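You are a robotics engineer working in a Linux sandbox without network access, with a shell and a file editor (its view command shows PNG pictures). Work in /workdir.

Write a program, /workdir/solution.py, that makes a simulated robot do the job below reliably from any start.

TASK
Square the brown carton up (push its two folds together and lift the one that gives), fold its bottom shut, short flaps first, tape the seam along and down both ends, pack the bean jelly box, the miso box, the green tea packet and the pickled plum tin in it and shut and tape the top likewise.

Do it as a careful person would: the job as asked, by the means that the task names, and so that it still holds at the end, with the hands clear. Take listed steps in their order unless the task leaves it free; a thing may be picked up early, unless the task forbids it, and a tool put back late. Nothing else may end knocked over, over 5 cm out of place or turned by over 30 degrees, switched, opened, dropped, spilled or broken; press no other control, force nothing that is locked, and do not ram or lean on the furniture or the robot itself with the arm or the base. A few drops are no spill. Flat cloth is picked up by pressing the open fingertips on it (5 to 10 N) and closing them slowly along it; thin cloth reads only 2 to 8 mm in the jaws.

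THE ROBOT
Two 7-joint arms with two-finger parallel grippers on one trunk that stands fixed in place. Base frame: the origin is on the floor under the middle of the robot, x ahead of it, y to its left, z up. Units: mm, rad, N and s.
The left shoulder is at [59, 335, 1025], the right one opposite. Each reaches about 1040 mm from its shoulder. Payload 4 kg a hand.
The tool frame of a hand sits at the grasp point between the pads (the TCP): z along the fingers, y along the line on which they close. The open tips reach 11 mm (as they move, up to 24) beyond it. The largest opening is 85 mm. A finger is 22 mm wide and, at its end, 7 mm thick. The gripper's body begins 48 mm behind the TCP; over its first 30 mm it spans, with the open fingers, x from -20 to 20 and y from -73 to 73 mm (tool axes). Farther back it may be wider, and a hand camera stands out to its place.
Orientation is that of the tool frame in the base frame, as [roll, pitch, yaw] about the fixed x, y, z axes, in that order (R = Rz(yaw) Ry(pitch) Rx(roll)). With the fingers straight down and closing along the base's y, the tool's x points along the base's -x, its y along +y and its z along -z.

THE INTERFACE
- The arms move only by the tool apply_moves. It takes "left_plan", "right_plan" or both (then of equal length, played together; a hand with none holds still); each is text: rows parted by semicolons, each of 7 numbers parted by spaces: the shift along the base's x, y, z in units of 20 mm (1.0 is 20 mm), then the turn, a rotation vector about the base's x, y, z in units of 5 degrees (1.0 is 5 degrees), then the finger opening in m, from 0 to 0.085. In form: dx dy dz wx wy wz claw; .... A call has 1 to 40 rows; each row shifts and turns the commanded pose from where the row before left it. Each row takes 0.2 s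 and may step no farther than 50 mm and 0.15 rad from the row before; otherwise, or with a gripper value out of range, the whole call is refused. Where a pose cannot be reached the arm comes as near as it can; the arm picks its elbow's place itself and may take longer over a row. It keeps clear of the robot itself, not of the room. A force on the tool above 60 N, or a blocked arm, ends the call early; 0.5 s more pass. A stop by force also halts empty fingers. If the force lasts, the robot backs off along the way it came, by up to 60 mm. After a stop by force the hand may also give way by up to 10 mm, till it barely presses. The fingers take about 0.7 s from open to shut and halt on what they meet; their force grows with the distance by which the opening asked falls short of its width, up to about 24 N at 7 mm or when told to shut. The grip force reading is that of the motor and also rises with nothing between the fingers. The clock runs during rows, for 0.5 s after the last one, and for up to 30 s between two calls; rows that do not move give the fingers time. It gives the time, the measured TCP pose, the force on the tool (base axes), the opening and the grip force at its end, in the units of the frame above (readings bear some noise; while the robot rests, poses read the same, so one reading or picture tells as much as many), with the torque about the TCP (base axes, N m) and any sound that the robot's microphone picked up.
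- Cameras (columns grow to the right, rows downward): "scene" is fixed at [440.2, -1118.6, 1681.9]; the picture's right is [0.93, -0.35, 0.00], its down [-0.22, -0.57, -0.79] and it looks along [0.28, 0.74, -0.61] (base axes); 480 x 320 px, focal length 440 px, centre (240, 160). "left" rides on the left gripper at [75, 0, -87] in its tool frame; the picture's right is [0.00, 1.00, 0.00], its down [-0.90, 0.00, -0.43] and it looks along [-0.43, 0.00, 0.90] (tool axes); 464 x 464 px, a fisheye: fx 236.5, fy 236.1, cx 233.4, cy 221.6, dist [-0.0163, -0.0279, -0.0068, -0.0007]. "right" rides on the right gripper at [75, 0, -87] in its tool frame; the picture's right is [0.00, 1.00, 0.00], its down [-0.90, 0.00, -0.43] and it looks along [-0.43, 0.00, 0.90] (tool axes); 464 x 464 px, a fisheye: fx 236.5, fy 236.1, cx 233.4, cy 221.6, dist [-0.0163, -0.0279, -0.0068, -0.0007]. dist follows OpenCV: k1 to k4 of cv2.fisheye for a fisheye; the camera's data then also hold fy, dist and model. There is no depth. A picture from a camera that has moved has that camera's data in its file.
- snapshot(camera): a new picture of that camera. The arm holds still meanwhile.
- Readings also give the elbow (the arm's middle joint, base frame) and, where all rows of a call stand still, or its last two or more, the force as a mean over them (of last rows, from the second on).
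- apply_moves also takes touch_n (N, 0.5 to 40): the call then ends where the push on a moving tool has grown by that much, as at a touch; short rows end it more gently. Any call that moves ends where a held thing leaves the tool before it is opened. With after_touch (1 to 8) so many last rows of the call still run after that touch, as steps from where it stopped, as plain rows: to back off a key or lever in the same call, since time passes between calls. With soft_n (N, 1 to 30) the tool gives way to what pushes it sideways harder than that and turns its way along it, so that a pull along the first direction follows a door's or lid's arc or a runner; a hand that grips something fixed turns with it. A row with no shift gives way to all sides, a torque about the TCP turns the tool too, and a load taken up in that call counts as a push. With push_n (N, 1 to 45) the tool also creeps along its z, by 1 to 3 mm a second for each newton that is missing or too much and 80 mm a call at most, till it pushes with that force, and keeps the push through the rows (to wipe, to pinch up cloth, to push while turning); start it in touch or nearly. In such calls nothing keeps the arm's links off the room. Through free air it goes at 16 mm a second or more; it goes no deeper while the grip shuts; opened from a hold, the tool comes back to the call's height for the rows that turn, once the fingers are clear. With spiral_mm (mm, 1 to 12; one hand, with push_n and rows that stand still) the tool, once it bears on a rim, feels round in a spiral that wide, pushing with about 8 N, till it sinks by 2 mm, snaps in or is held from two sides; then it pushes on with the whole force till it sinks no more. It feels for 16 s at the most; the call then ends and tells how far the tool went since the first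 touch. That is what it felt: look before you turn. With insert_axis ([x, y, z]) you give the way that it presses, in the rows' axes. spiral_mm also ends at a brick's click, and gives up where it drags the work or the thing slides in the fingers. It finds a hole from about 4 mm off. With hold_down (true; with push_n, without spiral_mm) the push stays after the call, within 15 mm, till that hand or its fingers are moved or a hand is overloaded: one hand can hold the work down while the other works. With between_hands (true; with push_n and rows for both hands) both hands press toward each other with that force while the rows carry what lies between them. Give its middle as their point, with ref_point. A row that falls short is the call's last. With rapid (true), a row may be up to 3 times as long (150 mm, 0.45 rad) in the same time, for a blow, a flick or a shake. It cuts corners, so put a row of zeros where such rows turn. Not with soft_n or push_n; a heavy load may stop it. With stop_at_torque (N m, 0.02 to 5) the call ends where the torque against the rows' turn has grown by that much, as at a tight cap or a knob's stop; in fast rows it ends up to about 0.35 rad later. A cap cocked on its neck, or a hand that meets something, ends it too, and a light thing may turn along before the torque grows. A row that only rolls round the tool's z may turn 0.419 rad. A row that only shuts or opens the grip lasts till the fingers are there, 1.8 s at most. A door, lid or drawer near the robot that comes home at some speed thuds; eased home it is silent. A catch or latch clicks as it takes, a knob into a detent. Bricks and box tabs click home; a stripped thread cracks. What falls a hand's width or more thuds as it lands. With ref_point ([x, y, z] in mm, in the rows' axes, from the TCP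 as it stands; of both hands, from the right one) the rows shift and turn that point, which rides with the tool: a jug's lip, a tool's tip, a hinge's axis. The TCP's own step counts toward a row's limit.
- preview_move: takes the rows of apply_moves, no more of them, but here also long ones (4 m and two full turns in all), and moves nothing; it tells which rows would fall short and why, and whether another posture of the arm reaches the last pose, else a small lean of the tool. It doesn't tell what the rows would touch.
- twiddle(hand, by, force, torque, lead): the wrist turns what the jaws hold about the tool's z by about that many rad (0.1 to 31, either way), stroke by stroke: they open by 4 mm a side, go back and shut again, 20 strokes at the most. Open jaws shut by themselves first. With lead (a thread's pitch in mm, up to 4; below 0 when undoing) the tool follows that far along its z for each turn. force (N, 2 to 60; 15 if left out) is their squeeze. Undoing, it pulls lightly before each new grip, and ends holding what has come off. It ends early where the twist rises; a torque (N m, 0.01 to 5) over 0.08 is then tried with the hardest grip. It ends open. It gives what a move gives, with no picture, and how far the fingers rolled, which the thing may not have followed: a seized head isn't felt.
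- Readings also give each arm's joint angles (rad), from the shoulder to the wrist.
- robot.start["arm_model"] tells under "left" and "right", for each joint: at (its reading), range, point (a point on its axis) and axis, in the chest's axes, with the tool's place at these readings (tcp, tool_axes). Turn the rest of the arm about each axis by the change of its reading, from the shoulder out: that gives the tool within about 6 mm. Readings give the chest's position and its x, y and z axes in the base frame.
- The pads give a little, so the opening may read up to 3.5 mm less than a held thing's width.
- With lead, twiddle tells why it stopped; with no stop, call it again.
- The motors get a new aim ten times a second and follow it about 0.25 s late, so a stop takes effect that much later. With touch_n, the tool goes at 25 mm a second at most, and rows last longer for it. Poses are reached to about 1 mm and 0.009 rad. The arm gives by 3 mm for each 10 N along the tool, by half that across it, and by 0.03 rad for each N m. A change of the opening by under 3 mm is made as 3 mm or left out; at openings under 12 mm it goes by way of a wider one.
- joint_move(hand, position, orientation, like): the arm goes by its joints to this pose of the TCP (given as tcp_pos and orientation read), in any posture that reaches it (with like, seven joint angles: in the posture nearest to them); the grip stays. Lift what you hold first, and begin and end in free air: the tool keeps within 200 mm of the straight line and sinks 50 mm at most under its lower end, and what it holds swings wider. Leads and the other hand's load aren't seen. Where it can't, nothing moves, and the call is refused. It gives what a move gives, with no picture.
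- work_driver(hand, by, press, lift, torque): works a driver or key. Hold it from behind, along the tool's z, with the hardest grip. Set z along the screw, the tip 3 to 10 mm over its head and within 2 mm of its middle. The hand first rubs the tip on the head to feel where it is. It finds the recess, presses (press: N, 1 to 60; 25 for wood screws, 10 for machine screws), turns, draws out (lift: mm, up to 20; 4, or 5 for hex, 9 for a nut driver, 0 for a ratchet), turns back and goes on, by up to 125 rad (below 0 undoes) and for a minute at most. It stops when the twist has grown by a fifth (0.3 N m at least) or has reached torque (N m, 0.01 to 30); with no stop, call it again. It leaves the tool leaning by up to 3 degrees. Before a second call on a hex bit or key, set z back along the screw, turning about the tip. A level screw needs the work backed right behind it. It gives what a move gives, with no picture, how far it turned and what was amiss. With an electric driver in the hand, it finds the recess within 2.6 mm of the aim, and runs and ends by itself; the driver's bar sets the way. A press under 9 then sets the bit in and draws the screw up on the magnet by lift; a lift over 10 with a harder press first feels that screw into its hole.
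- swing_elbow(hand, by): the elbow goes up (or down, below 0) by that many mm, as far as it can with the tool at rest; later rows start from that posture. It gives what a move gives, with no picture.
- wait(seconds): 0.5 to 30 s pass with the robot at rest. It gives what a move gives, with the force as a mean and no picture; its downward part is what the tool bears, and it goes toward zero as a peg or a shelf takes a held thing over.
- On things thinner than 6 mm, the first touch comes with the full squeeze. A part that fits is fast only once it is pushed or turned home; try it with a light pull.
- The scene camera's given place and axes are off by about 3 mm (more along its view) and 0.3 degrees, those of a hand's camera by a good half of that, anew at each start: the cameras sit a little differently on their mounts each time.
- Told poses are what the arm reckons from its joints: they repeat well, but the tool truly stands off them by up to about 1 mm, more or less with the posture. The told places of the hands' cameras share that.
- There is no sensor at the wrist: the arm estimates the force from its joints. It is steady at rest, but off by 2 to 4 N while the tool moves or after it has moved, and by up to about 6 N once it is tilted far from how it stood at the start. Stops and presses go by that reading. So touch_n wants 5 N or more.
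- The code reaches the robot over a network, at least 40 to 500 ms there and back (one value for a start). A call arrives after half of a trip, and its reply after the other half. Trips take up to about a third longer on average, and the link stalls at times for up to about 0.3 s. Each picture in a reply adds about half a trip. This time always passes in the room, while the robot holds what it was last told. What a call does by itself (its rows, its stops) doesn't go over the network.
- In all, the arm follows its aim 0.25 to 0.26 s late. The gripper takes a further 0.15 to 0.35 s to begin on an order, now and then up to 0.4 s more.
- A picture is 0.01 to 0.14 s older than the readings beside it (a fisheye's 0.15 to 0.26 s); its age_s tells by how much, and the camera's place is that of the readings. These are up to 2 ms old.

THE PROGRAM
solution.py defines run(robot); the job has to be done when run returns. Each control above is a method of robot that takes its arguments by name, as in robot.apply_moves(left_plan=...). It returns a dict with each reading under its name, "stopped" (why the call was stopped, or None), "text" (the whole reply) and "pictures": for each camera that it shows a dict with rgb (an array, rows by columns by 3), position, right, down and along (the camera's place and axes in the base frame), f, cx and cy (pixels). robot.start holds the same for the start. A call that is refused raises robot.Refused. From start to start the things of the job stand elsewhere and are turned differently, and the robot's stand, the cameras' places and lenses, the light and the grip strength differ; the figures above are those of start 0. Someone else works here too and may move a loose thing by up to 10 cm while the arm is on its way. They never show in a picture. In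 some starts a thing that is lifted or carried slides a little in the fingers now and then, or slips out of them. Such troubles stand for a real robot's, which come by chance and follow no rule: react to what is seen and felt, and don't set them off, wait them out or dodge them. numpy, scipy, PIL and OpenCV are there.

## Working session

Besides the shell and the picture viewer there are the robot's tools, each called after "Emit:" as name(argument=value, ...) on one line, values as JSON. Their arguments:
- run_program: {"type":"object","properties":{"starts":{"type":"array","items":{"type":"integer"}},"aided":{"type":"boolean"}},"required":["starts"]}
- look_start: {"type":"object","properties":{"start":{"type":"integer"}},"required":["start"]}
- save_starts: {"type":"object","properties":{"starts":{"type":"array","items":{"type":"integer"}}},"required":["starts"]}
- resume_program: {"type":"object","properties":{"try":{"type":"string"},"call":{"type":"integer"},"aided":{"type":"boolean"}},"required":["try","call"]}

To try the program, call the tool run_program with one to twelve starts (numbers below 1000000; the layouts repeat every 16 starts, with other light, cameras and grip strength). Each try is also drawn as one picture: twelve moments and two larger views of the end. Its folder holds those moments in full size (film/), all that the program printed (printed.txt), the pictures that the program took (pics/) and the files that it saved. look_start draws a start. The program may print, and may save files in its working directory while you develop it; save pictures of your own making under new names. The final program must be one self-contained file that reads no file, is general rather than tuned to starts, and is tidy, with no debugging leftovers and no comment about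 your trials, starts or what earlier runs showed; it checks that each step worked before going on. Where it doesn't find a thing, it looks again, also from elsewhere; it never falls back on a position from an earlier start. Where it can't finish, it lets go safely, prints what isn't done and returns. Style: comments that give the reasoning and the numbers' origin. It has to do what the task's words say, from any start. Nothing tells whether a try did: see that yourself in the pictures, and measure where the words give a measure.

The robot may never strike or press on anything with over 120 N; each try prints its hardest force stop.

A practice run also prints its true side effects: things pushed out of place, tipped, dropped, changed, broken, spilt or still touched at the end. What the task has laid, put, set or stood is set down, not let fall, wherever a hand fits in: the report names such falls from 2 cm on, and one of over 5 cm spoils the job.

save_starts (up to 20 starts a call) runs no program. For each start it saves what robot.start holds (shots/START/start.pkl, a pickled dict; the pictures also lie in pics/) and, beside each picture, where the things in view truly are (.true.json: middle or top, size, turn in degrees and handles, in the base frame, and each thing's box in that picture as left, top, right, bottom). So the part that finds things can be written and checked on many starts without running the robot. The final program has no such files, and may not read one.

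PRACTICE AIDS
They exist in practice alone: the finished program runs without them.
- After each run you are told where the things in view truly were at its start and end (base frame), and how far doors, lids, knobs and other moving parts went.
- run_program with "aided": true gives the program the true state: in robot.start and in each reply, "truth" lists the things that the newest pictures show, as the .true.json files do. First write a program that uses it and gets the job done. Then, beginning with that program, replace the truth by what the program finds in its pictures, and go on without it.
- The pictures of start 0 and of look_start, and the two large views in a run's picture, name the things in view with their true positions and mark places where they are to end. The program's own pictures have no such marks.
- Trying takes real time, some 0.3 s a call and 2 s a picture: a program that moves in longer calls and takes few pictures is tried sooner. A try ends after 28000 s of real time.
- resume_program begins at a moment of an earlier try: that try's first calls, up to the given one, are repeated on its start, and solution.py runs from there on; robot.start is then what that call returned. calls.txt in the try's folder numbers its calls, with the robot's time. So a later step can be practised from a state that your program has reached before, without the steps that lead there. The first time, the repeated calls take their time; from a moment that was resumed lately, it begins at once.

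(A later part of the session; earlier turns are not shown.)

```bash
cd /workdir && cat src/80_job.py; cat dev/overlay.py dev/build.py
```

```text
# ---------------------------------------------------------------------------------------
# The job
# ---------------------------------------------------------------------------------------

class Job:
    def __init__(self, robot):
        self.bot = Bot(robot)
        self.room = self.carton = self.gun = self.tray = self.spot = self.seam = None
        self.goods, self.packed = {}, {}

    def around(self, carton=None, without=()):
        """Everything that can be bumped into. Things that are to stay untouched count 4 mm larger."""
        things = {"gun": self.gun, "tray": self.tray, **self.goods}
        carton = carton or self.carton
        inside = [thing.turned(carton.axes, carton.centre + carton.axes @ thing.centre).solids() for thing in self.packed.values()]
        return np.vstack([self.room.table, self.room.rest, carton.solids(), *inside]
                         + [thing.solids(4) for name, thing in things.items() if name not in without])

    def prepare(self, what, plans, moved, without=()):
        """Plans a step and goes to its start; there it looks again, as things may have been moved meanwhile."""
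        for _ in range(4):
            plan = best_plan(self.bot, what, plans())
            self.bot.begin(plan, self.around(without=without))
            if not moved():
                return plan
        raise Trouble("things kept moving before I could %s" % what)

    def stand_back(self, hand, without=()):
        """Takes a hand out of the other one's way, to where it sees the carton."""
        solids = self.around(without=without)
        look = (plan_look, self.bot, hand, self.carton.centre, solids, self.bot.told[hand].gap)
        self.bot.begin(best_plan(self.bot, "stand back", [look]), solids)

    def choose_spot(self):
        """Where the standing carton is worked on, and which way its seam runs.

        It has to stand on the table, clear of tray and gun, within both arms' reach; and the right
        wrist's straight way of 510 mm while taping has to stay in the ring that the wrist can reach.
        """
        room, arms = self.room, self.bot.arms
        depth, left, seam = (a.ravel() for a in np.meshgrid(np.arange(80, 260, 10), np.arange(-1300, -200, 10), np.arange(-60, 21, 3)))
        centre = room.corner + room.deep * col(depth) + room.leftward * col(left)
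        far, across = heading(seam), heading(seam + 90)
        outline = centre[:, None] + np.stack([far * a * LONG / 2 + across * b * WIDE / 2
                                              for a in (-1, 0, 1) for b in (-1, 0, 1)], 1)
        wrist = [centre + far * a - across * 268 + Z * z - arms["right"].shoulder
                 for a, z in ((200, 450), (-200, 480), (-360, 290))]
        span = {h: norm(level(centre - arms[h].shoulder)) for h in HANDS}
        scores = np.array([(room.depth(outline).min(1) + 20) / 15, (distance(outline, self.tray.solids()).min(1) - 15) / 35,
                           (distance(outline + Z * 30, self.gun.solids()).min(1) - 30) / 50,
                           (REACH[1] - norm(wrist[0])) / 40, (np.minimum(norm(wrist[1]), norm(wrist[2])) - REACH[0]) / 42])
        merit = np.minimum(scores.min(0), 1) - np.maximum(span["left"], span["right"] - 80) / 300 - np.abs(seam + 30) / 300
        self.spot, self.seam = centre[merit.argmax()], float(seam[merit.argmax()])

    def bring_within_reach(self):
        """Where both hands can't get at the flat carton's folds, it is slid toward the table's edge."""
        far = self.carton.axes[:, 2]
        for shift, yaw in ((0, 0), (50, 0), (90, 0), (90, 12), (90, -12), (130, 0), (130, 12), (130, -12)):
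            goal = self.carton.turned(turn(Z, yaw), self.carton.centre - far * shift)
            if shift and self.room.depth(goal.centre) < 70:
                continue
            try:
                best_plan(self.bot, "square the carton", self.squarings(goal), PASSABLE + 0.2)
            except Trouble:
                continue
            if shift:
                hand = min(HANDS, key=lambda h: norm(self.bot.arms[h].shoulder - self.carton.centre))
                self.stand_back(OTHER[hand])
                plan = self.prepare("slide the carton", lambda: [(plan_slide, hand, self.carton, goal, self.around)], self.see_carton)
                self.bot.play(plan, "down")
                self.bot.play(plan, "push", step=8)
                self.bot.play(plan, "leave")
                self.carton = goal
                self.see_carton()
            return
        raise Trouble("both hands can't get at the carton's folds")

    def squarings(self, carton):
        # Leaning over at 135 degrees, the left wall must pass above the tray and what is on it.
        fold = carton.wall(0)[0] + carton.axes[:, 0] * LONG / 2
        free = distance(fold + carton.axes[:, 2] * col(np.linspace(-127, 127, 9)), self.tray.solids()).min()
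        return ((plan_squaring, carton, slide, self.around) for slide in np.clip(np.array([75, 120, 45]) - free, 0, 110))

    def check_squeeze(self, leftward, least):
        """Whether something between the hands holds them apart, by least mm more than they were told."""
        bot = self.bot
        return sum(SIDE[h] * (bot.place(h) - bot.told[h].place) @ leftward for h in HANDS) > least

    def check_there(self, hands, slack):
        """Whether nothing keeps these hands more than slack mm from where they were told to be."""
        return all(norm(self.bot.place(h) - self.bot.told[h].place) < slack for h in hands)

    def square(self):
        bot = self.bot
        for higher in (0, 1.5, -1.5):
            plan = self.prepare("square the carton", lambda: self.squarings(self.carton), self.see_carton)
            bot.play(plan, "down")
            bot.play(plan, "low", step=4)
            # Heights count to a millimetre here, so the arms' own small misses are made up for.
            shift = {h: Z * (bot.told[h].place[2] - bot.place(h)[2]) for h in HANDS}
            shift["right"] = shift["right"] + Z * higher
            bot.play(plan, "squeeze", shift=shift, step=3)
            bot.play(plan, "crack", shift=shift, step=3)
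            if self.check_squeeze(self.carton.axes[:, 0], 6):
                break
            bot.go({h: way[::-1] for h, way in plan.poses("start", "down", "low", "squeeze", "crack").items()}, step=8)
        else:
            raise Trouble("the carton's fold did not give")
        bot.play(plan, "raise", step=7, angle=0.06)
        bot.play(plan, "let go", step=25)
        bot.play(plan, "beyond", step=8)
        bot.call("wait", seconds=15)    # card creeps: the creases take their set only after some seconds
        bot.play(plan, "back", step=8)
        bot.play(plan, "leave")
        self.carton = plan.result
        self.see_carton()
        if abs(self.carton.skew - 90) > 14:
            raise Trouble("the carton did not stay square")

    def quarter_turn(self, index, end=None):
        """Turns the carton about one of its axes (by index), so that its end (+1 or -1), if given, comes up."""
        def plans():
            carton = self.carton
            axis = carton.axes[:, index] * np.sign(carton.axes[:, index] @ heading(self.room.yaw / 2 + 90))
            senses = [s for s in (1, -1) if end is None or (turn(axis, 90 * s) @ carton.axes[:, 2])[2] * end > 0]
            drivers = sorted(HANDS, key=lambda h: norm(self.bot.arms[h].shoulder - carton.centre))
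            wanted = wrap(self.seam + 90 * index - bearing(axis), 180)
            for yaw, spot in ((np.clip(wanted, -25, 25), self.spot), (0, carton.centre)):
                for driver, sense in itertools.product(drivers, senses):
                    yield (plan_quarter_turn, carton, axis, sense, driver, yaw, spot, self.around)

        plan = self.prepare("turn the carton", plans, self.see_carton)
        self.bot.play(plan, "near")
        self.bot.play(plan, "take", step=5)
        self.bot.play(plan, "turn", step=12, angle=0.07)
        self.bot.play(plan, "set", step=5)
        self.bot.play(plan, "leave")
        self.carton = plan.result
        self.see_carton()

    def put_in_place(self):
        """Draws the standing carton to the spot, its seam the right way."""
        def plans():
            for yaw in sorted((self.seam, self.seam + 180), key=lambda a: abs(wrap(a - bearing(self.carton.axes[:, 0])))):
                spin = turn(Z, yaw - bearing(self.carton.axes[:, 0]))
                goal = self.carton.turned(spin, level(self.spot, self.carton.centre[2]))
                for wall in sorted(range(4), key=lambda i: norm(self.carton.wall(i)[0] - self.bot.arms[hand].shoulder) + 100 * (i % 2)):
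                    yield (plan_drag, hand, self.carton, goal, wall, self.around)

        for _ in range(3):
            self.carton = self.carton.facing(self.seam)
            if norm(level(self.carton.centre - self.spot)) < 14 and abs(bearing(self.carton.axes[:, 0]) - self.seam) < 5:
                return
            hand = min(HANDS, key=lambda h: norm(self.bot.arms[h].shoulder - self.spot))
            self.stand_back(OTHER[hand])
            plan = self.prepare("move the carton", plans, self.see_carton)
            self.bot.play(plan, "near", step=12)
            self.bot.grip(**{hand: 0})
            self.bot.play(plan, "drag", "set", gap=0, step=12, angle=0.07)
            self.bot.grip(**{hand: 30})
            self.bot.play(plan, "leave")
            self.carton = plan.result
            self.see_carton()
        raise Trouble("the carton would not go to its place")

    def shut(self):
        """Folds the upper flaps, short ones first, and leaves the left hand holding them."""
        bot = self.bot
        holders = sorted(HANDS, key=lambda h: norm(bot.arms[h].shoulder - self.carton.centre))
        dip = 100 if self.packed else 107
        plan = self.prepare("fold the short flaps", lambda: ((plan_short_flaps, self.carton, holder, wall, dip, self.around)
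                                                            for holder in holders for wall in (1, 3)), self.see_carton)
        holder = max(HANDS, key=lambda h: plan.ways[h][-1].gap)
        bot.play(plan, "near")
        bot.play(plan, "first", step=7)
        bot.play(plan, "hook", step=5)
        bot.play(plan, "shift", step=12)
        bot.play(plan, "second", step=7)
        if not self.check_there(HANDS, 9):
            raise Trouble("the short flaps jammed")
        bot.play(plan, "span", step=5)
        bot.play(plan, "leave", step=12)
        bot.play(plan, "dip", step=4)
        self.carton = plan.result
        folds, later = {}, None
        for hand in (OTHER[holder], holder):
            if hand == holder:
                bot.go({hand: [bot.told[hand] + Z * 30, bot.told[hand].back(60) + Z * 60]})
            folds[hand] = self.prepare("fold a long flap", lambda: [(plan_long_flap, hand, self.carton, self.around, later)],
                                       self.see_carton)
            bot.play(folds[hand], "near")
            bot.play(folds[hand], "fold", "press", step=7)
            self.carton = folds[hand].result
            later = bot.arms["left"].balls(folds["left"].joints["left"][-1], 62) if hand == "left" else bot.balls("right")
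        bot.play(folds["left"], "spread", "hold", step=5)
        bot.play(folds["right"], "leave")
        self.holding = folds["left"].poses("spread")["left"][-1]

    def take_gun(self):
        bot = self.bot
        grips = [gun_grip(slant) for slant in (60, 50, 70)]

        def tapings():
            for grip in grips:
                self.hold_gun(grip)
                yield plan_tape, self.carton, grip, self.holding, self.around(without=["gun"])

        grip = best_plan(bot, "tape the seam", tapings()).result
        self.hold_gun(None)
        plan = self.prepare("take the tape gun", lambda: [(plan_gun, self.gun, grip, self.around())], self.see_gun)
        bot.play(plan, "near")
        bot.play(plan, "on", step=8)
        bot.grip(right=0)
        self.hold_gun(grip)
        bot.carrying.add("right")
        bot.play(plan, "up", gap=0, step=10)
        self.see_grip()

    def hold_gun(self, grip):
        """Notes how the right hand holds the gun (the tool's place and axes in the gun's frame), or that it doesn't."""
        self.grip = grip
        self.bot.arms["right"].load = (np.zeros((0, 5)) if grip is None
                                       else np.hstack([(GUN_BALLS[:, :3] - grip[0]) @ grip[1], GUN_BALLS[:, 3:]]))

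    def tape(self):
        bot, solids = self.bot, self.around(without=["gun"])
        plan = self.prepare("tape the seam", lambda: [(plan_tape, self.carton, self.grip, self.holding, solids)],
                            self.see_grip, ["gun"])
        bot.play(plan, "near")
        bot.play(plan, "stick", "on", step=6, angle=0.05)
        bot.play(plan, "make way", step=12)
        bot.play(plan, "brace", step=6)
        bot.play(plan, "along", "off", step=7, angle=0.05)
        bot.play(plan, "cut", step=4, angle=0.05)
        bot.play(plan, "leave", step=10)
        bot.play(plan, "let go")

    def put_gun_back(self):
        bot = self.bot
        self.see_grip()
        self.stand_back("left", ["gun"])
        grip, solids = self.grip, self.around(without=["gun"])
        self.hold_gun(None)
        plan = best_plan(bot, "put the tape gun back", [(plan_gun, self.gun, grip, solids, 0)])
        self.hold_gun(grip)
        bot.begin(plan, solids)
        lying = plan.poses("on")["right"][0]
        bot.go({"right": [lying + Z * 15]})
        bot.go({"right": [lying + Z * -2]}, step=3)
        bot.carrying.clear()
        self.hold_gun(None)
        bot.grip(right=50)
        bot.go({"right": [p.opened(50) for p in plan.poses("start", "near")["right"][::-1]]})

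    def pack(self, name, half):
        bot = self.bot
        hands = sorted(HANDS, key=lambda h: norm(bot.arms[h].shoulder - self.goods[name].centre))

        def plans():
            carton = self.carton
            below = [t.centre[2] + GOODS[n][2] / 2 for n, t in self.packed.items() if t.centre[0] * half > 0]
            foot = carton.centre + carton.axes[:, 0] * half * 46 + Z * max(below, default=SUNK - HIGH / 2)
            yield (plan_pack, hands[0], name, self.goods[name], carton, foot, self.around(without=["tray"]), self.around(without=[name]))

        hand = hands[0]
        self.stand_back(OTHER[hand])
        plan = self.prepare("pack the " + name, plans, lambda: self.see_goods(name) | self.see_carton())
        bot.play(plan, "near", step=12)
        bot.grip(**{hand: 0})
        bot.carrying.add(hand)
        bot.play(plan, "lift", "carry", gap=0, step=18)
        bot.play(plan, "in", gap=0, step=10)
        bot.play(plan, "down", gap=0, step=3)
        bot.carrying.clear()
        bot.grip(**{hand: GOODS[name][1] + 9})
        bot.play(plan, "leave", step=15)
        del self.goods[name]
        self.packed[name] = plan.result.turned(self.carton.axes.T, (plan.result.centre - self.carton.centre) @ self.carton.axes)
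< truncated lines 281-292 >
...ut it in place", self.put_in_place)] + seal("top"))


# ================= DEV OVERLAY =================
import pickle, time, json, base64, traceback
np.set_printoptions(precision=1, suppress=True, linewidth=220)
_log=open('log.txt','w') if not globals().get('MOCK') else None
def log(*a):
    s=' '.join(str(x) for x in a)
    if _log: _log.write(s+'\n'); _log.flush()
    else: LOG.append(s)
A=lambda *a:np.array(a,float)
_call=Bot.call
def call(self,control,**kw):
    q0=np.round(self.joints(kw['hand']),2).tolist() if 'hand' in kw else 0
    try: _call(self,control,**kw)
    except Exception as e: self.n+=1; log('   REFUSED',control,str(e)[:60],kw.get('hand'),q0,np.round(kw.get('like',0),2).tolist()); raise
    self.n=getattr(self,'n',0)+1
    for t_ in self.last.get('truth',[]) if control=='snapshot' else []: self.T[t_['name']]=t_
    known=('clock','left_','right_','chest','left joints','right joints','stops so far')
    ex=' | '.join(l.split('; the commanded')[0] for l in self.last['text'].split('\n') if l and not l.startswith(known))
    if control=='joint_move':
        e=np.abs(self.joints(kw['hand'])-kw['like']).max()
        if e>.35 or self.last['stopped']: log('   jm',kw['hand'],'off by %.2f'%e,q0,np.round(kw['like'],2).tolist(),np.round(self.joints(kw['hand']),2).tolist(),ex[:150])
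    elif control=='apply_moves': self.ex=getattr(self,'ex','')+ex
Bot.call=call
_go=Bot.go
def go(self,ways,*a,**kw):
    self.ex=''
    try: return _go(self,ways,*a,**kw)
    finally:
        if VERBOSE and (getattr(self,'tag','') not in('','near','leave') or self.ex or max(norm(self.place(h)-ways[h][-1].place) for h in ways)>3): log('  %3d %5.0f %-9s'%(self.n,self.last['clock'],getattr(self,'tag','')[:9]),' '.join('%s e%s F%s g%.0f%s'%(h[0].upper(),np.round(self.place(h)-ways[h][-1].place).astype(int),np.round(self.force(h)).astype(int),self.gap(h),self.qd.get(h,'')) for h in ways),self.ex[:130])
        self.tag=''; self.qd={}
Bot.go=go; Bot.qd={}
_play=Bot.play
def play(self,plan,*st,**kw):
    self.tag='+'.join(st); r=_play(self,plan,*st,**kw)
    k=max(i for i,s in enumerate(plan.stages) if s in st)
    for h in plan.ways:
        d=np.abs(self.joints(h)-plan.joints[h][k]).max()
        if d>.25: log('      joints of',h,'off plan by %.2f'%d,np.round(self.joints(h),2).tolist(),np.round(plan.joints[h][k],2).tolist())
    if set(st)&set(FILM): self.job.film(st)
    return r
Bot.play=play
def explain(p,bot):
    out=[]; name=lambda k:next(s for s in p.stages[k:] if s)+str(k)
    if not p.best:
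        for h,way in p.ways.items():
            arm=bot.arms[h]; sc=np.minimum(1,np.min([arm.stretch(q.place+q.press,q.tool) for q in way],0)); t=[h,'reach',int((sc>.05).sum())]
            for k in range(len(way)):
                al=np.flatnonzero(sc>.05)
                if not len(al): break
                c,r,w=p.placed(arm,h,k,al); v=(distance(c,p.solids[k])-r)/w; sc[al]=np.minimum(sc[al],v.min(1)); n=int((sc>.05).sum())
                if n<.6*len(al):
                    i=v.min(1).argmax(); j=v[i].argmin(); t+=[name(k),n,'b%s s%d'%(arm.hand(way[k].gap)[j,:3].astype(int),np.argmin([distance(c[i,j][None],x[None])[0] for x in p.solids[k]]))]
            out.append(' '.join(map(str,t)))
        return ' ; '.join(out)
    B={}
    for h,way in p.ways.items():
        arm=bot.arms[h]; i=p.best[h]; B[h]=[]
        for k,q in enumerate(way):
            c,sz=arm.body(p.joints[h][k][None],q.gap); c=c[0]; B[h].append((c,sz)); v=(distance(c,p.solids[k])-sz[:,0])/sz[:,1]; j=v.argmin()
            bn=lambda j:'link%d'%j if j<len(LINKS) else str(arm.hand(q.gap)[j-len(LINKS),:3].astype(int))
            out+=[(v[j],'%s %s %s s%d'%(h[0],name(k),bn(j),np.argmin([distance(c[j][None],x[None])[0] for x in p.solids[k]]))),(arm.stretch((q.place+q.press)[i],q.tool[i]),h[0]+' reach '+name(k)),(arm.ease(p.joints[h][k][None])[0],h[0]+' ease '+name(k)+str(np.round(p.joints[h][k],1)))]
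            still=([bot.balls(OTHER[h])]+[b for f,b in p.other.items() if f<=k])[-1]
            if len(p.ways)==1 and still is not None:
                v=(distance_to_balls(c,still)-8-sz[:,0])/sz[:,1]; out.append((v.min(),'%s still %s %s'%(h[0],name(k),bn(v.argmin()))))
    if len(B)==2:
        for k,((c,s_),(d,t)) in enumerate(zip(B['left'],B['right'])):
            v=(cdist(c,d)-s_[:,:1]-t[:,0]-8)/np.maximum(s_[:,1:],t[:,1]); i,j=np.unravel_index(v.argmin(),v.shape); out.append((v.min(),'apart %s %s-%s'%(name(k),'link%d'%i if i<8 else bot.arms['left'].hand(p.ways['left'][k].gap)[i-8,:3].astype(int),'link%d'%j if j<8 else bot.arms['right'].hand(p.ways['right'][k].gap)[j-8,:3].astype(int))))
    seen=set(); r=[]
    for v,t in sorted(out):
        key=t[:5] if t.split()[1] in('reach','ease','still') or t.startswith('apart') else t[0]
        if key not in seen and len(r)<3 and v<1: seen.add(key); r.append('%.2f %s'%(v,t))
    return ' ; '.join(r)
_choose=Plan.choose
def choose(self,bot):
    _choose(self,bot); t='%.2f'%self.score if self.best else self.why.replace('no room for the ','room:').replace('out of the ','reach:').replace('no posture for the ','post:').split(' ')[0]
    if self.parent or self.count>1000: bot.tried[-1]+='>'+t; bot.plans[-1]=max(self,bot.plans[-1],key=lambda p:p.merit)
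    else: bot.tried.append(t); bot.plans.append(self)
    return self
Plan.choose=choose
_best=best_plan
def best_plan(bot,what,plans,*a):
    bot.tried=[]; bot.plans=[]; t=time.time()
    try: p=_best(bot,what,plans,*a)
    except Trouble:
        log(' PLAN FAIL',what,bot.tried)
        for q in bot.plans[:6]: log('      why:',explain(q,bot))
        raise
    d=lambda h:(lambda z:'%s az%d ln%d'%(h[0],bearing(-z),np.degrees(np.arccos(-z[2]))))(p.ways[h][len(p.stages)//2].tool[p.best[h]][:,2])
    if what!='stand back' or p.score<.7: log(' plan',what,'=%.2f'%p.score,' '.join(bot.tried),'%.0fs'%(time.time()-t),[d(h) for h in p.ways])
    if p.score<.7: log('      why:',explain(p,bot))
    bot.plan=p; return p
def snap(self,cam):
    b=self.bot; b.call('snapshot',camera=cam); b.cur={t['name']:t for t in b.last.get('truth',[])}
    self.shots.append(dict(n=b.n,cam=cam,step=self.stepname,pic={k:v for k,v in b.last['pictures'][cam].items() if k!='rgb'},jpg=cv2.imencode('.png',b.last['pictures'][cam]['rgb'])[1],truth=b.cur,
        q={h:b.joints(h) for h in HANDS},gap={h:b.gap(h) for h in HANDS},carton=self.carton and dict(self.carton.__dict__),grip=getattr(self,'grip',None)))
    pickle.dump(self.shots[-1],open('shot%03d.pkl'%b.n,'wb')); return b.cur
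def flaps_text(T):
    return ' '.join('%s=%g'%(''.join(w[:2] for w in n.split()[2:]),t['now']) for n,t in T.items() if 'now' in t and (n.endswith('left wall') or 'flap' in n and abs(t['now'])>.9))
def film(self,st):
    T=snap(self,'scene'); c=truth_carton(T); o=''
    if c is not None:
        c=renamed(c,self.carton); d=(c.centre-self.carton.centre)@self.carton.axes; o='off %s %s'%(np.round(d).astype(int),np.round(np.degrees(rotvec(self.carton.axes.T@c.axes))).astype(int))
    log('      ##',flaps_text(T),o)
    if c is not None and self.stepname[:4] in('shut','tape') and norm(d)>28: raise Trouble('DEV: carton went astray')
Job.film=film
def truth_carton(T,old=None):
    from scipy.optimize import least_squares
    P={n[13:]:t for n,t in T.items() if n.startswith('brown carton ') and 'pivot' in t}; names=('front','left','back','right')
    if len(P)<3 or not any('wall' in n for n in P) or not any('flap' in n for n in P): return None
    w=next(n for n in P if 'wall' in n); skew=P[w]['now']; skew=180-skew if w=='back wall' else skew
    flaps=np.array([[P.get('%s %s flap'%(n,m),{}).get('now',np.nan) for n in names] for m in('bottom','top')],float)
    def res(x):
        c=Carton(x[:3],Rotation.from_rotvec(x[3:]).as_matrix(),skew); r=[]
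        for n,t in P.items():
            i=names.index(n.split()[0]); mid,out,_,_=c.wall(i)
            if 'wall' in n: r+=[mid+out*CARD/2-t['centre'],(-c.axes[:,2]-t['axis'])*100]
            else:
                e=int('top' in n); r+=[c.flap(i,e)[0]+out*CARD/2-t['pivot'],(np.cross(out,c.axes[:,2])*(2*e-1)-t['axis'])*100]
        return np.concatenate(r)
    up=-unit(A(*P[w]['axis'])); o=np.cross(up,[.3,.5,.81])
    f=min((least_squares(res,np.r_[P[w]['centre'],rotvec(frame(up,turn(up,a)@o))],max_nfev=15) for a in(0,120,240)),key=lambda f:f.cost)
    if np.abs(f.fun).max()>4: log('   truth fit residual',np.abs(f.fun).max())
    return Carton(f.x[:3],Rotation.from_rotvec(f.x[3:]).as_matrix(),skew,flaps)
def renamed(c,old):
    """the same carton in the naming nearest to old"""
    best=None
    for sa,su in itertools.product((1,-1),repeat=2):
        al,up=c.axes[:,0]*sa,c.axes[:,2]*su; ax=np.column_stack([al,np.cross(up,al),up]); f=c.flaps[::su]
        f=f[:,[0 if sa*su>0 else 2,1 if sa>0 else 3,2 if sa*su>0 else 0,3 if sa>0 else 1]]
        o=Carton(c.centre,ax,c.skew if su>0 else 180-c.skew,f); s=np.trace(ax.T@old.axes)
        if best is None or s>best[0]: best=s,o
    o=best[1]; o.flaps=np.where(np.isnan(o.flaps),old.flaps,o.flaps); return o
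def change(a,b): return norm(a.centre-b.centre),np.degrees(norm(rotvec(a.axes@b.axes.T)))
def true_thing(name,t):
    c=A(*t['centre'])
    if 'gun' in name: return Thing(GUN_BLOCKS,c,turn(Z,t['yaw'])@turn(Y,t['tilt']))
    if 'tray' in name: return Thing(block(TRAY),c,turn(Z,t['yaw']))
    return goods(name,c,t['yaw'])
def t_carton(self):
    T={}
    for cam in('left','right','scene'):
        T.update(snap(self,cam)); c=truth_carton(T,self.carton)
        if c is not None and cam!='left': break
    if c is None: log('   carton not seen'); return False
    if self.carton is None: self.carton=c; c.flaps=np.nan_to_num(c.flaps); return True
    c=renamed(c,self.carton); d=change(c,self.carton)
    if d[0]>2.5 or d[1]>1 or abs(c.skew-self.carton.skew)>1: log('   carton off by',c.centre-self.carton.centre,'%.1f deg'%d[1],flaps_text(T))
    self.carton=c; return d[0]>3 or d[1]>1.5
def t_gun(self):
    t=snap(self,'right').get('red tape gun')
    if not t: return False
    g=true_thing('gun',t); d=change(g,self.gun); self.gun=g; return d[0]>3 or d[1]>2
def t_goods(self,name):
    T={**snap(self,'left'),**snap(self,'right')}
    if name not in T: return False
    g=true_thing(name,T[name]); d=change(g,self.goods[name]); self.goods[name]=g; return d[0]>3 or d[1]>3
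def t_grip(self):
    b=self.bot; t=snap(self,'right')['red tape gun']; g=self.grip
    # the gun can only pivot about the closing line and slide: solve from its centre and tilt
    c=(A(*t['centre'])-b.place('right'))@b.tool('right'); c0=-g[0]@g[1]
    log('   grip: gun centre in tool',c,'expected',c0,'yaw/tilt',t['yaw'],t['tilt'],'gap',b.gap('right'))
    a=np.degrees(np.arctan2(c[0],c[2])-np.arctan2(c0[0],c0[2]))
    if abs(a)>3: self.hold_gun((g[0],g[1]@turn(Y,-a))); log('   pivoted by %.1f'%a); return True
    return False
def t_survey(self):
    b=self.bot; st=b.robot.start; r=self.room=find_room([View(p,None) for p in st['pictures'].values()]); log('room',r.corner,r.yaw)
    solids=np.vstack([r.table+np.r_[0,0,70,np.zeros(12)],r.rest])
    for h,left in(('left',-330),('right',-950)):
        tg=r.corner+r.deep*170+r.leftward*left; home=bearing(b.arms[h].shoulder-tg)
        b.begin(best_plan(b,'look',((plan_look,b,h,tg,solids,85,(300,420),(home-50,home+50),(0,n)) for n in(20,45,65))),solids); snap(self,h)
    snap(self,'scene'); T=b.T
    self.gun=true_thing('gun',T['red tape gun']); self.tray=true_thing('tray',T['green tray']); self.goods={n:true_thing(n,T[n]) for n in GOODS}
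    self.carton=truth_carton(T,None); self.carton.flaps=np.nan_to_num(self.carton.flaps)
    json.dump(dict(T=T,room=[r.corner.tolist(),r.yaw]),open('layout.json','w'))
if TRUTH: Job.see_carton,Job.see_gun,Job.see_goods,Job.see_grip,Job.survey=t_carton,t_gun,t_goods,t_grip,t_survey
def state(job):
    def plain(o):
        if isinstance(o,(Carton,Thing,Room,Pose)): return ('@',type(o).__name__,plain(o.__dict__))
        if isinstance(o,dict): return {k:plain(v) for k,v in o.items()}
        return o
    return plain({**{k:v for k,v in job.__dict__.items() if k not in('bot','shots')},'_told':job.bot.told,'_carry':job.bot.carrying,'_n':job.bot.n})
def restore(job,s):
    def back(o):
        if isinstance(o,tuple) and len(o)==3 and isinstance(o[0],str) and o[0]=='@':
            x=object.__new__(globals()[o[1]]); x.__dict__.update(back(o[2])); return x
        if isinstance(o,dict): return {k:back(v) for k,v in o.items()}
        return o
    s=back(s); b=job.bot; b.told,b.carrying,b.n=s.pop('_told'),s.pop('_carry'),s.pop('_n'); job.__dict__.update(s); job.hold_gun(s.get('grip'))
def run(robot):
    first=0
    if RESUME:
        first,s,start=pickle.loads(base64.b64decode(RESUME)); robot.start.update(start)
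    job=Job(robot); b=job.bot; b.n=0; b.job=job; job.shots=[]; b.T={t['name']:t for t in robot.start.get('truth',[])}
    if RESUME: restore(job,s)
    keep={k:robot.start[k] for k in('arm_model','chest position','chest axes')}
    for k,(name,step) in list(enumerate(job.steps()))[first:LAST+1]:
        if not globals().get('MOCK'): pickle.dump((k,state(job),keep),open('state%02d.pkl'%k,'wb'))
        log('== %d %s  call %d  t=%.0f'%(k,name,b.n,b.last['clock'])); job.stepname=name
        try: step()
        except Exception as e:
            log('FAILED',k,name,repr(e)[:200],'' if isinstance(e,Trouble) else traceback.format_exc()[-700:]); return job
        if k==1: log('   spot',job.spot,job.seam)
    if not globals().get('MOCK'): pickle.dump((k+1,state(job),keep),open('state%02d.pkl'%(k+1),'wb'))
    log('== END call %d t=%.0f'%(b.n,b.last['clock']),b.heard); return job

_route=find_route
def find_route(arm,start,goal,*a):
    r=_route(arm,start,goal,*a)
    if r is None: log('   no route',np.round(start,2).tolist(),np.round(goal,2).tolist())
    return r
import sys,glob,base64,argparse,pickle,py_compile
def source(): return ''.join(open(f).read() for f in sorted(glob.glob('/workdir/src/*.py')))
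def dev(last=99,truth=True,resume='',film=(),verbose=True,mock=False,extra=''):
    return source()+'\nLAST=%d; TRUTH=%r; RESUME=%r; FILM=%r; VERBOSE=%r; MOCK=%r; LOG=[]\n'%(last,truth,resume,tuple(film),verbose,mock)+open('/workdir/dev/overlay.py').read()+extra
if __name__=='__main__':
    a=argparse.ArgumentParser(); a.add_argument('--final',action='store_true'); a.add_argument('--last',type=int,default=99); a.add_argument('--see',action='store_true'); a.add_argument('--resume',nargs=2); a.add_argument('--film',default=''); a.add_argument('--extra'); a=a.parse_args()
    r=''
    if a.resume:
        d=glob.glob('/workdir/runs/%03d_*'%int(a.resume[0]))[0]; raw=open(d+'/state%02d.pkl'%int(a.resume[1]),'rb').read(); r=base64.b64encode(raw).decode(); print(d.split('/')[-1],'call',pickle.loads(raw)[1]['_n'])
    open('/workdir/solution.py','w').write(source() if a.final else dev(a.last,not a.see,r,a.film.split(','),extra=open(a.extra).read() if a.extra else ''))
    py_compile.compile('/workdir/solution.py',doraise=True)
```

```bash
cd /workdir && tail -15 src/80_job.py; cat dev/mock.py dev/logs.sh dev/tips.py dev/plan_view.py dev/mont.py; ls runs | tail -20; cat runs/037*/log.txt | cut -c1-220
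```

```text
        bot.play(plan, "leave", step=15)
        del self.goods[name]
        self.packed[name] = plan.result.turned(self.carton.axes.T, (plan.result.centre - self.carton.centre) @ self.carton.axes)

    def steps(self):
        seal = lambda end: [("shut the " + end, self.shut), ("take the tape gun", self.take_gun),
                            ("tape the " + end, self.tape), ("put the tape gun back", self.put_gun_back)]
        return ([("find the things", self.survey), ("choose where to work", self.choose_spot),
                 ("bring the carton within reach", self.bring_within_reach), ("square the carton", self.square),
                 ("stand the carton bottom up", lambda: self.quarter_turn(0, -1)), ("put it in place", self.put_in_place)]
                + seal("bottom")
                + [("turn the carton on its end", lambda: self.quarter_turn(1)),
                   ("turn the carton upright", lambda: self.quarter_turn(1, -1)), ("put it in place", self.put_in_place)]
                + [("pack the " + name, lambda name=name, half=half: self.pack(name, half)) for name, half in PACKING]
                + [("put it in place", self.put_in_place)] + seal("top"))
import sys,json,pickle,glob,re,time,os; sys.path.insert(0,'/workdir/dev'); os.environ['OMP_NUM_THREADS']=os.environ['OPENBLAS_NUM_THREADS']='1'
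import numpy as np, build
from scipy.spatial.transform import Rotation as Rot
def make(i,last=99,noise=0,seed=0):
    G={}; exec(compile(build.dev(last,verbose=False,mock=True),'sol','exec'),G); st=pickle.load(open(f'/workdir/shots/{i}/start.pkl','rb')); rng=np.random.default_rng(seed)
    class R:
        class Refused(Exception): pass
        def __init__(s):
            s.start=st; s.arm={h:G['Arm'](st,h) for h in G['HANDS']}; s.q={h:np.array(st[h+'_joint angles']) for h in s.arm}; s.g={h:85 for h in s.arm}; s.t=0
            s.cmd={h:(np.array(st[h+'_tcp_pos']),Rot.from_euler('xyz',st[h+'_orientation']).as_matrix()) for h in s.arm}
        def out(s):
            o=dict(text='',stopped=None,clock=s.t)
            for h in s.arm: o.update({h+'_tcp_pos':s.cmd[h][0],h+'_orientation':Rot.from_matrix(s.cmd[h][1]).as_euler('xyz'),h+'_finger_gap':s.g[h],h+'_force':[0,0,0],h+'_joint angles':s.q[h],h+'_finger_force':0})
            return o
        def apply_moves(s,**k):
            for h in s.arm:
                if h+'_plan' in k:
                    rows=np.array([[float(x) for x in r.split()] for r in k[h+'_plan'].split(';')])
                    for r in rows:
                        s.cmd[h]=(s.cmd[h][0]+r[:3]*20,Rot.from_rotvec(np.radians(r[3:6]*5)).as_matrix()@s.cmd[h][1]); s.g[h]=r[6]*1000
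                        s.q[h]=s.arm[h].track(s.q[h][None],*s.cmd[h],2)[0][0]
            s.t+=len(rows)*.2+.8; return s.out()
        def wait(s,seconds): s.t+=seconds; return s.out()
        def joint_move(s,hand,position,orientation,like):
            s.q[hand]=np.array(like); s.cmd[hand]=(np.array(position),Rot.from_euler('xyz',orientation).as_matrix()); s.t+=3.3; return s.out()
    J=G['Job']; L=json.load(open(f'/workdir/dev/layouts/{i}.json')); T=L['T']
    def survey(s):
        s.room=G['Room'](np.array(L['room'][0]),L['room'][1]); tt=G['true_thing']
        s.gun=tt('gun',T['red tape gun']); s.tray=tt('tray',T['green tray']); s.goods={n:tt(n,T[n]) for n in G['GOODS']}
        s.carton=G['truth_carton'](T,None); s.carton.flaps=np.nan_to_num(s.carton.flaps)
    J.survey=survey
    for n in dir(J):
        if n.startswith('see_'): setattr(J,n,lambda s,*a,**k:False)
        if n.startswith('check_'): setattr(J,n,lambda s,*a,**k:True)
    return G,R()
def one(a):
    i,last=a; G,r=make(i,last); t=time.time(); G['run'](r); open(f'/workdir/tmp/mock{i}.txt','w').write('\n'.join(G['LOG'])+'\n'); L=G['LOG']
    sc=[];k=None
    for l in L:
        if l.startswith('=='): k=l.split()[1]
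        if l.startswith(' plan'):
            v=float(re.search(r'=(\d\.\d\d)',l).group(1))
            if v<.65: sc.append('%s:%s=%.2f'%(k,l.split()[1],v))
    f=max([n for n,l in enumerate(L) if 'PLAN FAIL' in l],default=None)
    return '%2d %s %s | %s (%.0fs)'%(i,next((l.strip() for l in L if 'spot' in l),''),' '.join(sc),L[-1][:700],time.time()-t)+(''.join('\n     '+l[:250] for l in L[f:-1]) if f and 'no way' in L[-1] or "get at" in L[-1] else '')
if __name__=='__main__':
    from multiprocessing import Pool
    ids=[int(x) for x in sys.argv[1].split(',')] if sys.argv[1]!='all' else range(16); last=int(sys.argv[2]) if len(sys.argv)>2 else 99
    for s in Pool(2).imap(one,[(i,last) for i in ids]): print(s,flush=True)
#!/bin/bash
# logs of the last run (all starts), from step $1 on
n=$(ls /workdir/runs | tail -1 | cut -c1-3); n=${3:-$n}
for d in /workdir/runs/${n}_*; do echo "#### $d"; awk -v k=${1:-0} '/^== [0-9]/{on=($2>=k)} /^FAILED/{on=1} on' $d/log.txt | cut -c1-${2:-200}; done
import sys,glob,pickle; sys.path.insert(0,'/workdir/dev')
import numpy as np, mock
d=glob.glob('/workdir/runs/%s*'%sys.argv[1])[0]; i=int(d.split('start')[1]); G,r=mock.make(i%16); keep=pickle.load(open(sorted(glob.glob(d+'/state*.pkl'))[0],'rb'))[2]
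arms={h:G['Arm'](keep,h) for h in G['HANDS']}
for f in sorted(glob.glob(d+'/shot*.pkl')):
    s=pickle.load(open(f,'rb'))
    if s['cam']!='scene' or len(sys.argv)>2 and not int(sys.argv[2])<=s['n']<=int(sys.argv[3]): continue
    c=G['truth_carton'](s['truth'])
    if c is None: continue
    o=G['Carton'](**s['carton']); c=G['renamed'](c,o); out=[]
    for h in arms:
        p,t=(a[0] for a in arms[h].forward(s['q'][h][None])[:2]); g=s['gap'][h]
        out+=[h[0]]+[str(np.round((p+t@[0,k*(g+7.3)/2,G['tip_reach'](g)]-c.centre)@c.axes-[0,0,50.5]).astype(int)) for k in((-1,1) if g>10 else (0,))]
    print(s['n'],np.round(c.flaps[1]),' '.join(out))
import sys,json; sys.path.insert(0,'/workdir/dev')
import numpy as np, cv2, mock
ims=[]
for i in map(int,sys.argv[1].split(',')):
    G,r=mock.make(i,1); job=G['run'](r); im=np.full((520,520,3),255,np.uint8)
    px=lambda p:(int(260-p[1]/4-(0 if i not in(3,8,12) else 60)),int(400-p[0]/4))
    def draw(sol,c):
        for cs in G['corners'](sol): cv2.polylines(im,[cv2.convexHull(np.array([px(p) for p in cs]))],True,c,1)
    draw(job.room.table,(0,0,0)); draw(job.room.rest,(160,160,160)); draw(job.carton.solids(),(0,100,200)); draw(job.gun.solids(),(0,0,255)); draw(job.tray.solids(),(0,160,0))
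    for g in job.goods.values(): draw(g.solids(),(200,0,200))
    draw(G['block']((226,156,10),job.spot,job.seam),(255,0,0))
    for h in 'left','right':
        s=job.bot.arms[h].shoulder; cv2.circle(im,px(s),3,(0,0,0),-1); cv2.circle(im,px(s),175,(200,200,200),1)
    cv2.putText(im,str(i),(5,20),0,.7,(0,0,0)); ims.append(im)
while len(ims)%3: ims.append(ims[0]*0)
cv2.imwrite('/workdir/tmp/m.png',np.vstack([np.hstack(ims[k:k+3]) for k in range(0,len(ims),3)]))
import sys
from PIL import Image, ImageDraw
def mont(files,out,scale=2,cols=2,crop=None,rot=0):
    ims=[]
    for f in files:
        im=Image.open(f).convert('RGB')
        if crop: im=im.crop(crop)
        if rot: im=im.rotate(rot)
        im=im.resize((int(im.width*scale),int(im.height*scale)),Image.LANCZOS)
        ImageDraw.Draw(im).text((4,4),f.split('/')[-1],fill=(255,255,0)); ims.append(im)
    w=max(i.width for i in ims);h=max(i.height for i in ims)
    cols=min(cols,len(ims))
    W=Image.new('RGB',(w*cols,h*((len(ims)+cols-1)//cols)))
    for k,i in enumerate(ims): W.paste(i,((k%cols)*w,(k//cols)*h))
    W.save(out)
if __name__=='__main__':
    import argparse
    a=argparse.ArgumentParser(); a.add_argument('f',nargs='+'); a.add_argument('-o',default='/workdir/tmp/m.png'); a.add_argument('-s',type=float,default=1); a.add_argument('-c',type=int,default=3); a.add_argument('-r',type=int,default=0); a.add_argument('-k',default=None)
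    a=a.parse_args(); mont(a.f,a.o,a.s,a.c,tuple(map(int,a.k.split(','))) if a.k else None,a.r)
024_start4
025_start1
025_start4
026_start1
026_start4
027_start1
027_start4
028_start1
029_start1
029_start4
030_start1
030_start4
031_start1
031_start4
032_start1
033_start1
034_start1
035_start1
036_start1
037_start1
== 6 shut the bottom  call 60  t=148
 plan fold the short flaps =0.58 0.47>0.48>0.54>0.58 reach:left>reach:left reach:left>reach:left reach:left>reach:left 38s ['r az-128 ln4', 'l az151 ln54']
      why: 0.58 r dip45 [  56    0 -112] s9 ; 0.61 r reach start0 ; 0.72 r ease first11[ 0.3  0.7 -0.1  1.1  0.2  1.1 -2.7]
   70   200 first     R e[1 0 4] F[ 2 -3  4] g0 L e[0 1 0] F[-4  2  2] g0 
   71   203 hook      R e[0 0 3] F[ 0 -2  4] g59 L e[0 1 0] F[-2  0  2] g0 
   72   205 shift     R e[0 0 2] F[ 0 -2  4] g59 L e[ 0  0 -1] F[-2  0  2] g0 
   73   210 second    R e[ 2 -5  2] F[ 3 -4  2] g59 L e[1 0 4] F[-3  3  9] g0 
   74   216 span      R e[0 0 2] F[0 0 1] g85 L e[0 0 0] F[0 0 5] g0 
   76   222 dip       R e[1 0 4] F[0 1 8] g85 L e[ 0  0 -1] F[-1  0  3] g0 
      ## ribofl=106.3 lebofl=104.6 lewa=87.4 off [4 9 0] [0 0 3]
 plan fold a long flap =1.00 1.00 0s ['l az89 ln44']
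   carton off by [3.9 8.6 0. ] 2.5 deg ribofl=107.3 lebofl=105.4 lewa=87.4
 plan fold a long flap =1.00 1.00 1s ['l az89 ln49']
   87   242 fold+pres L e[ 9  4 27] F[ 6  7 35] g0 
      ## babofl=44.9 ribofl=105 lebofl=105.4 frbofl=4.3 lewa=87.3 frtofl=18.8 batofl=-1 off [  4 -33  -2] [2 0 0]
FAILED 6 shut the bottom Trouble('DEV: carton went astray') 
```

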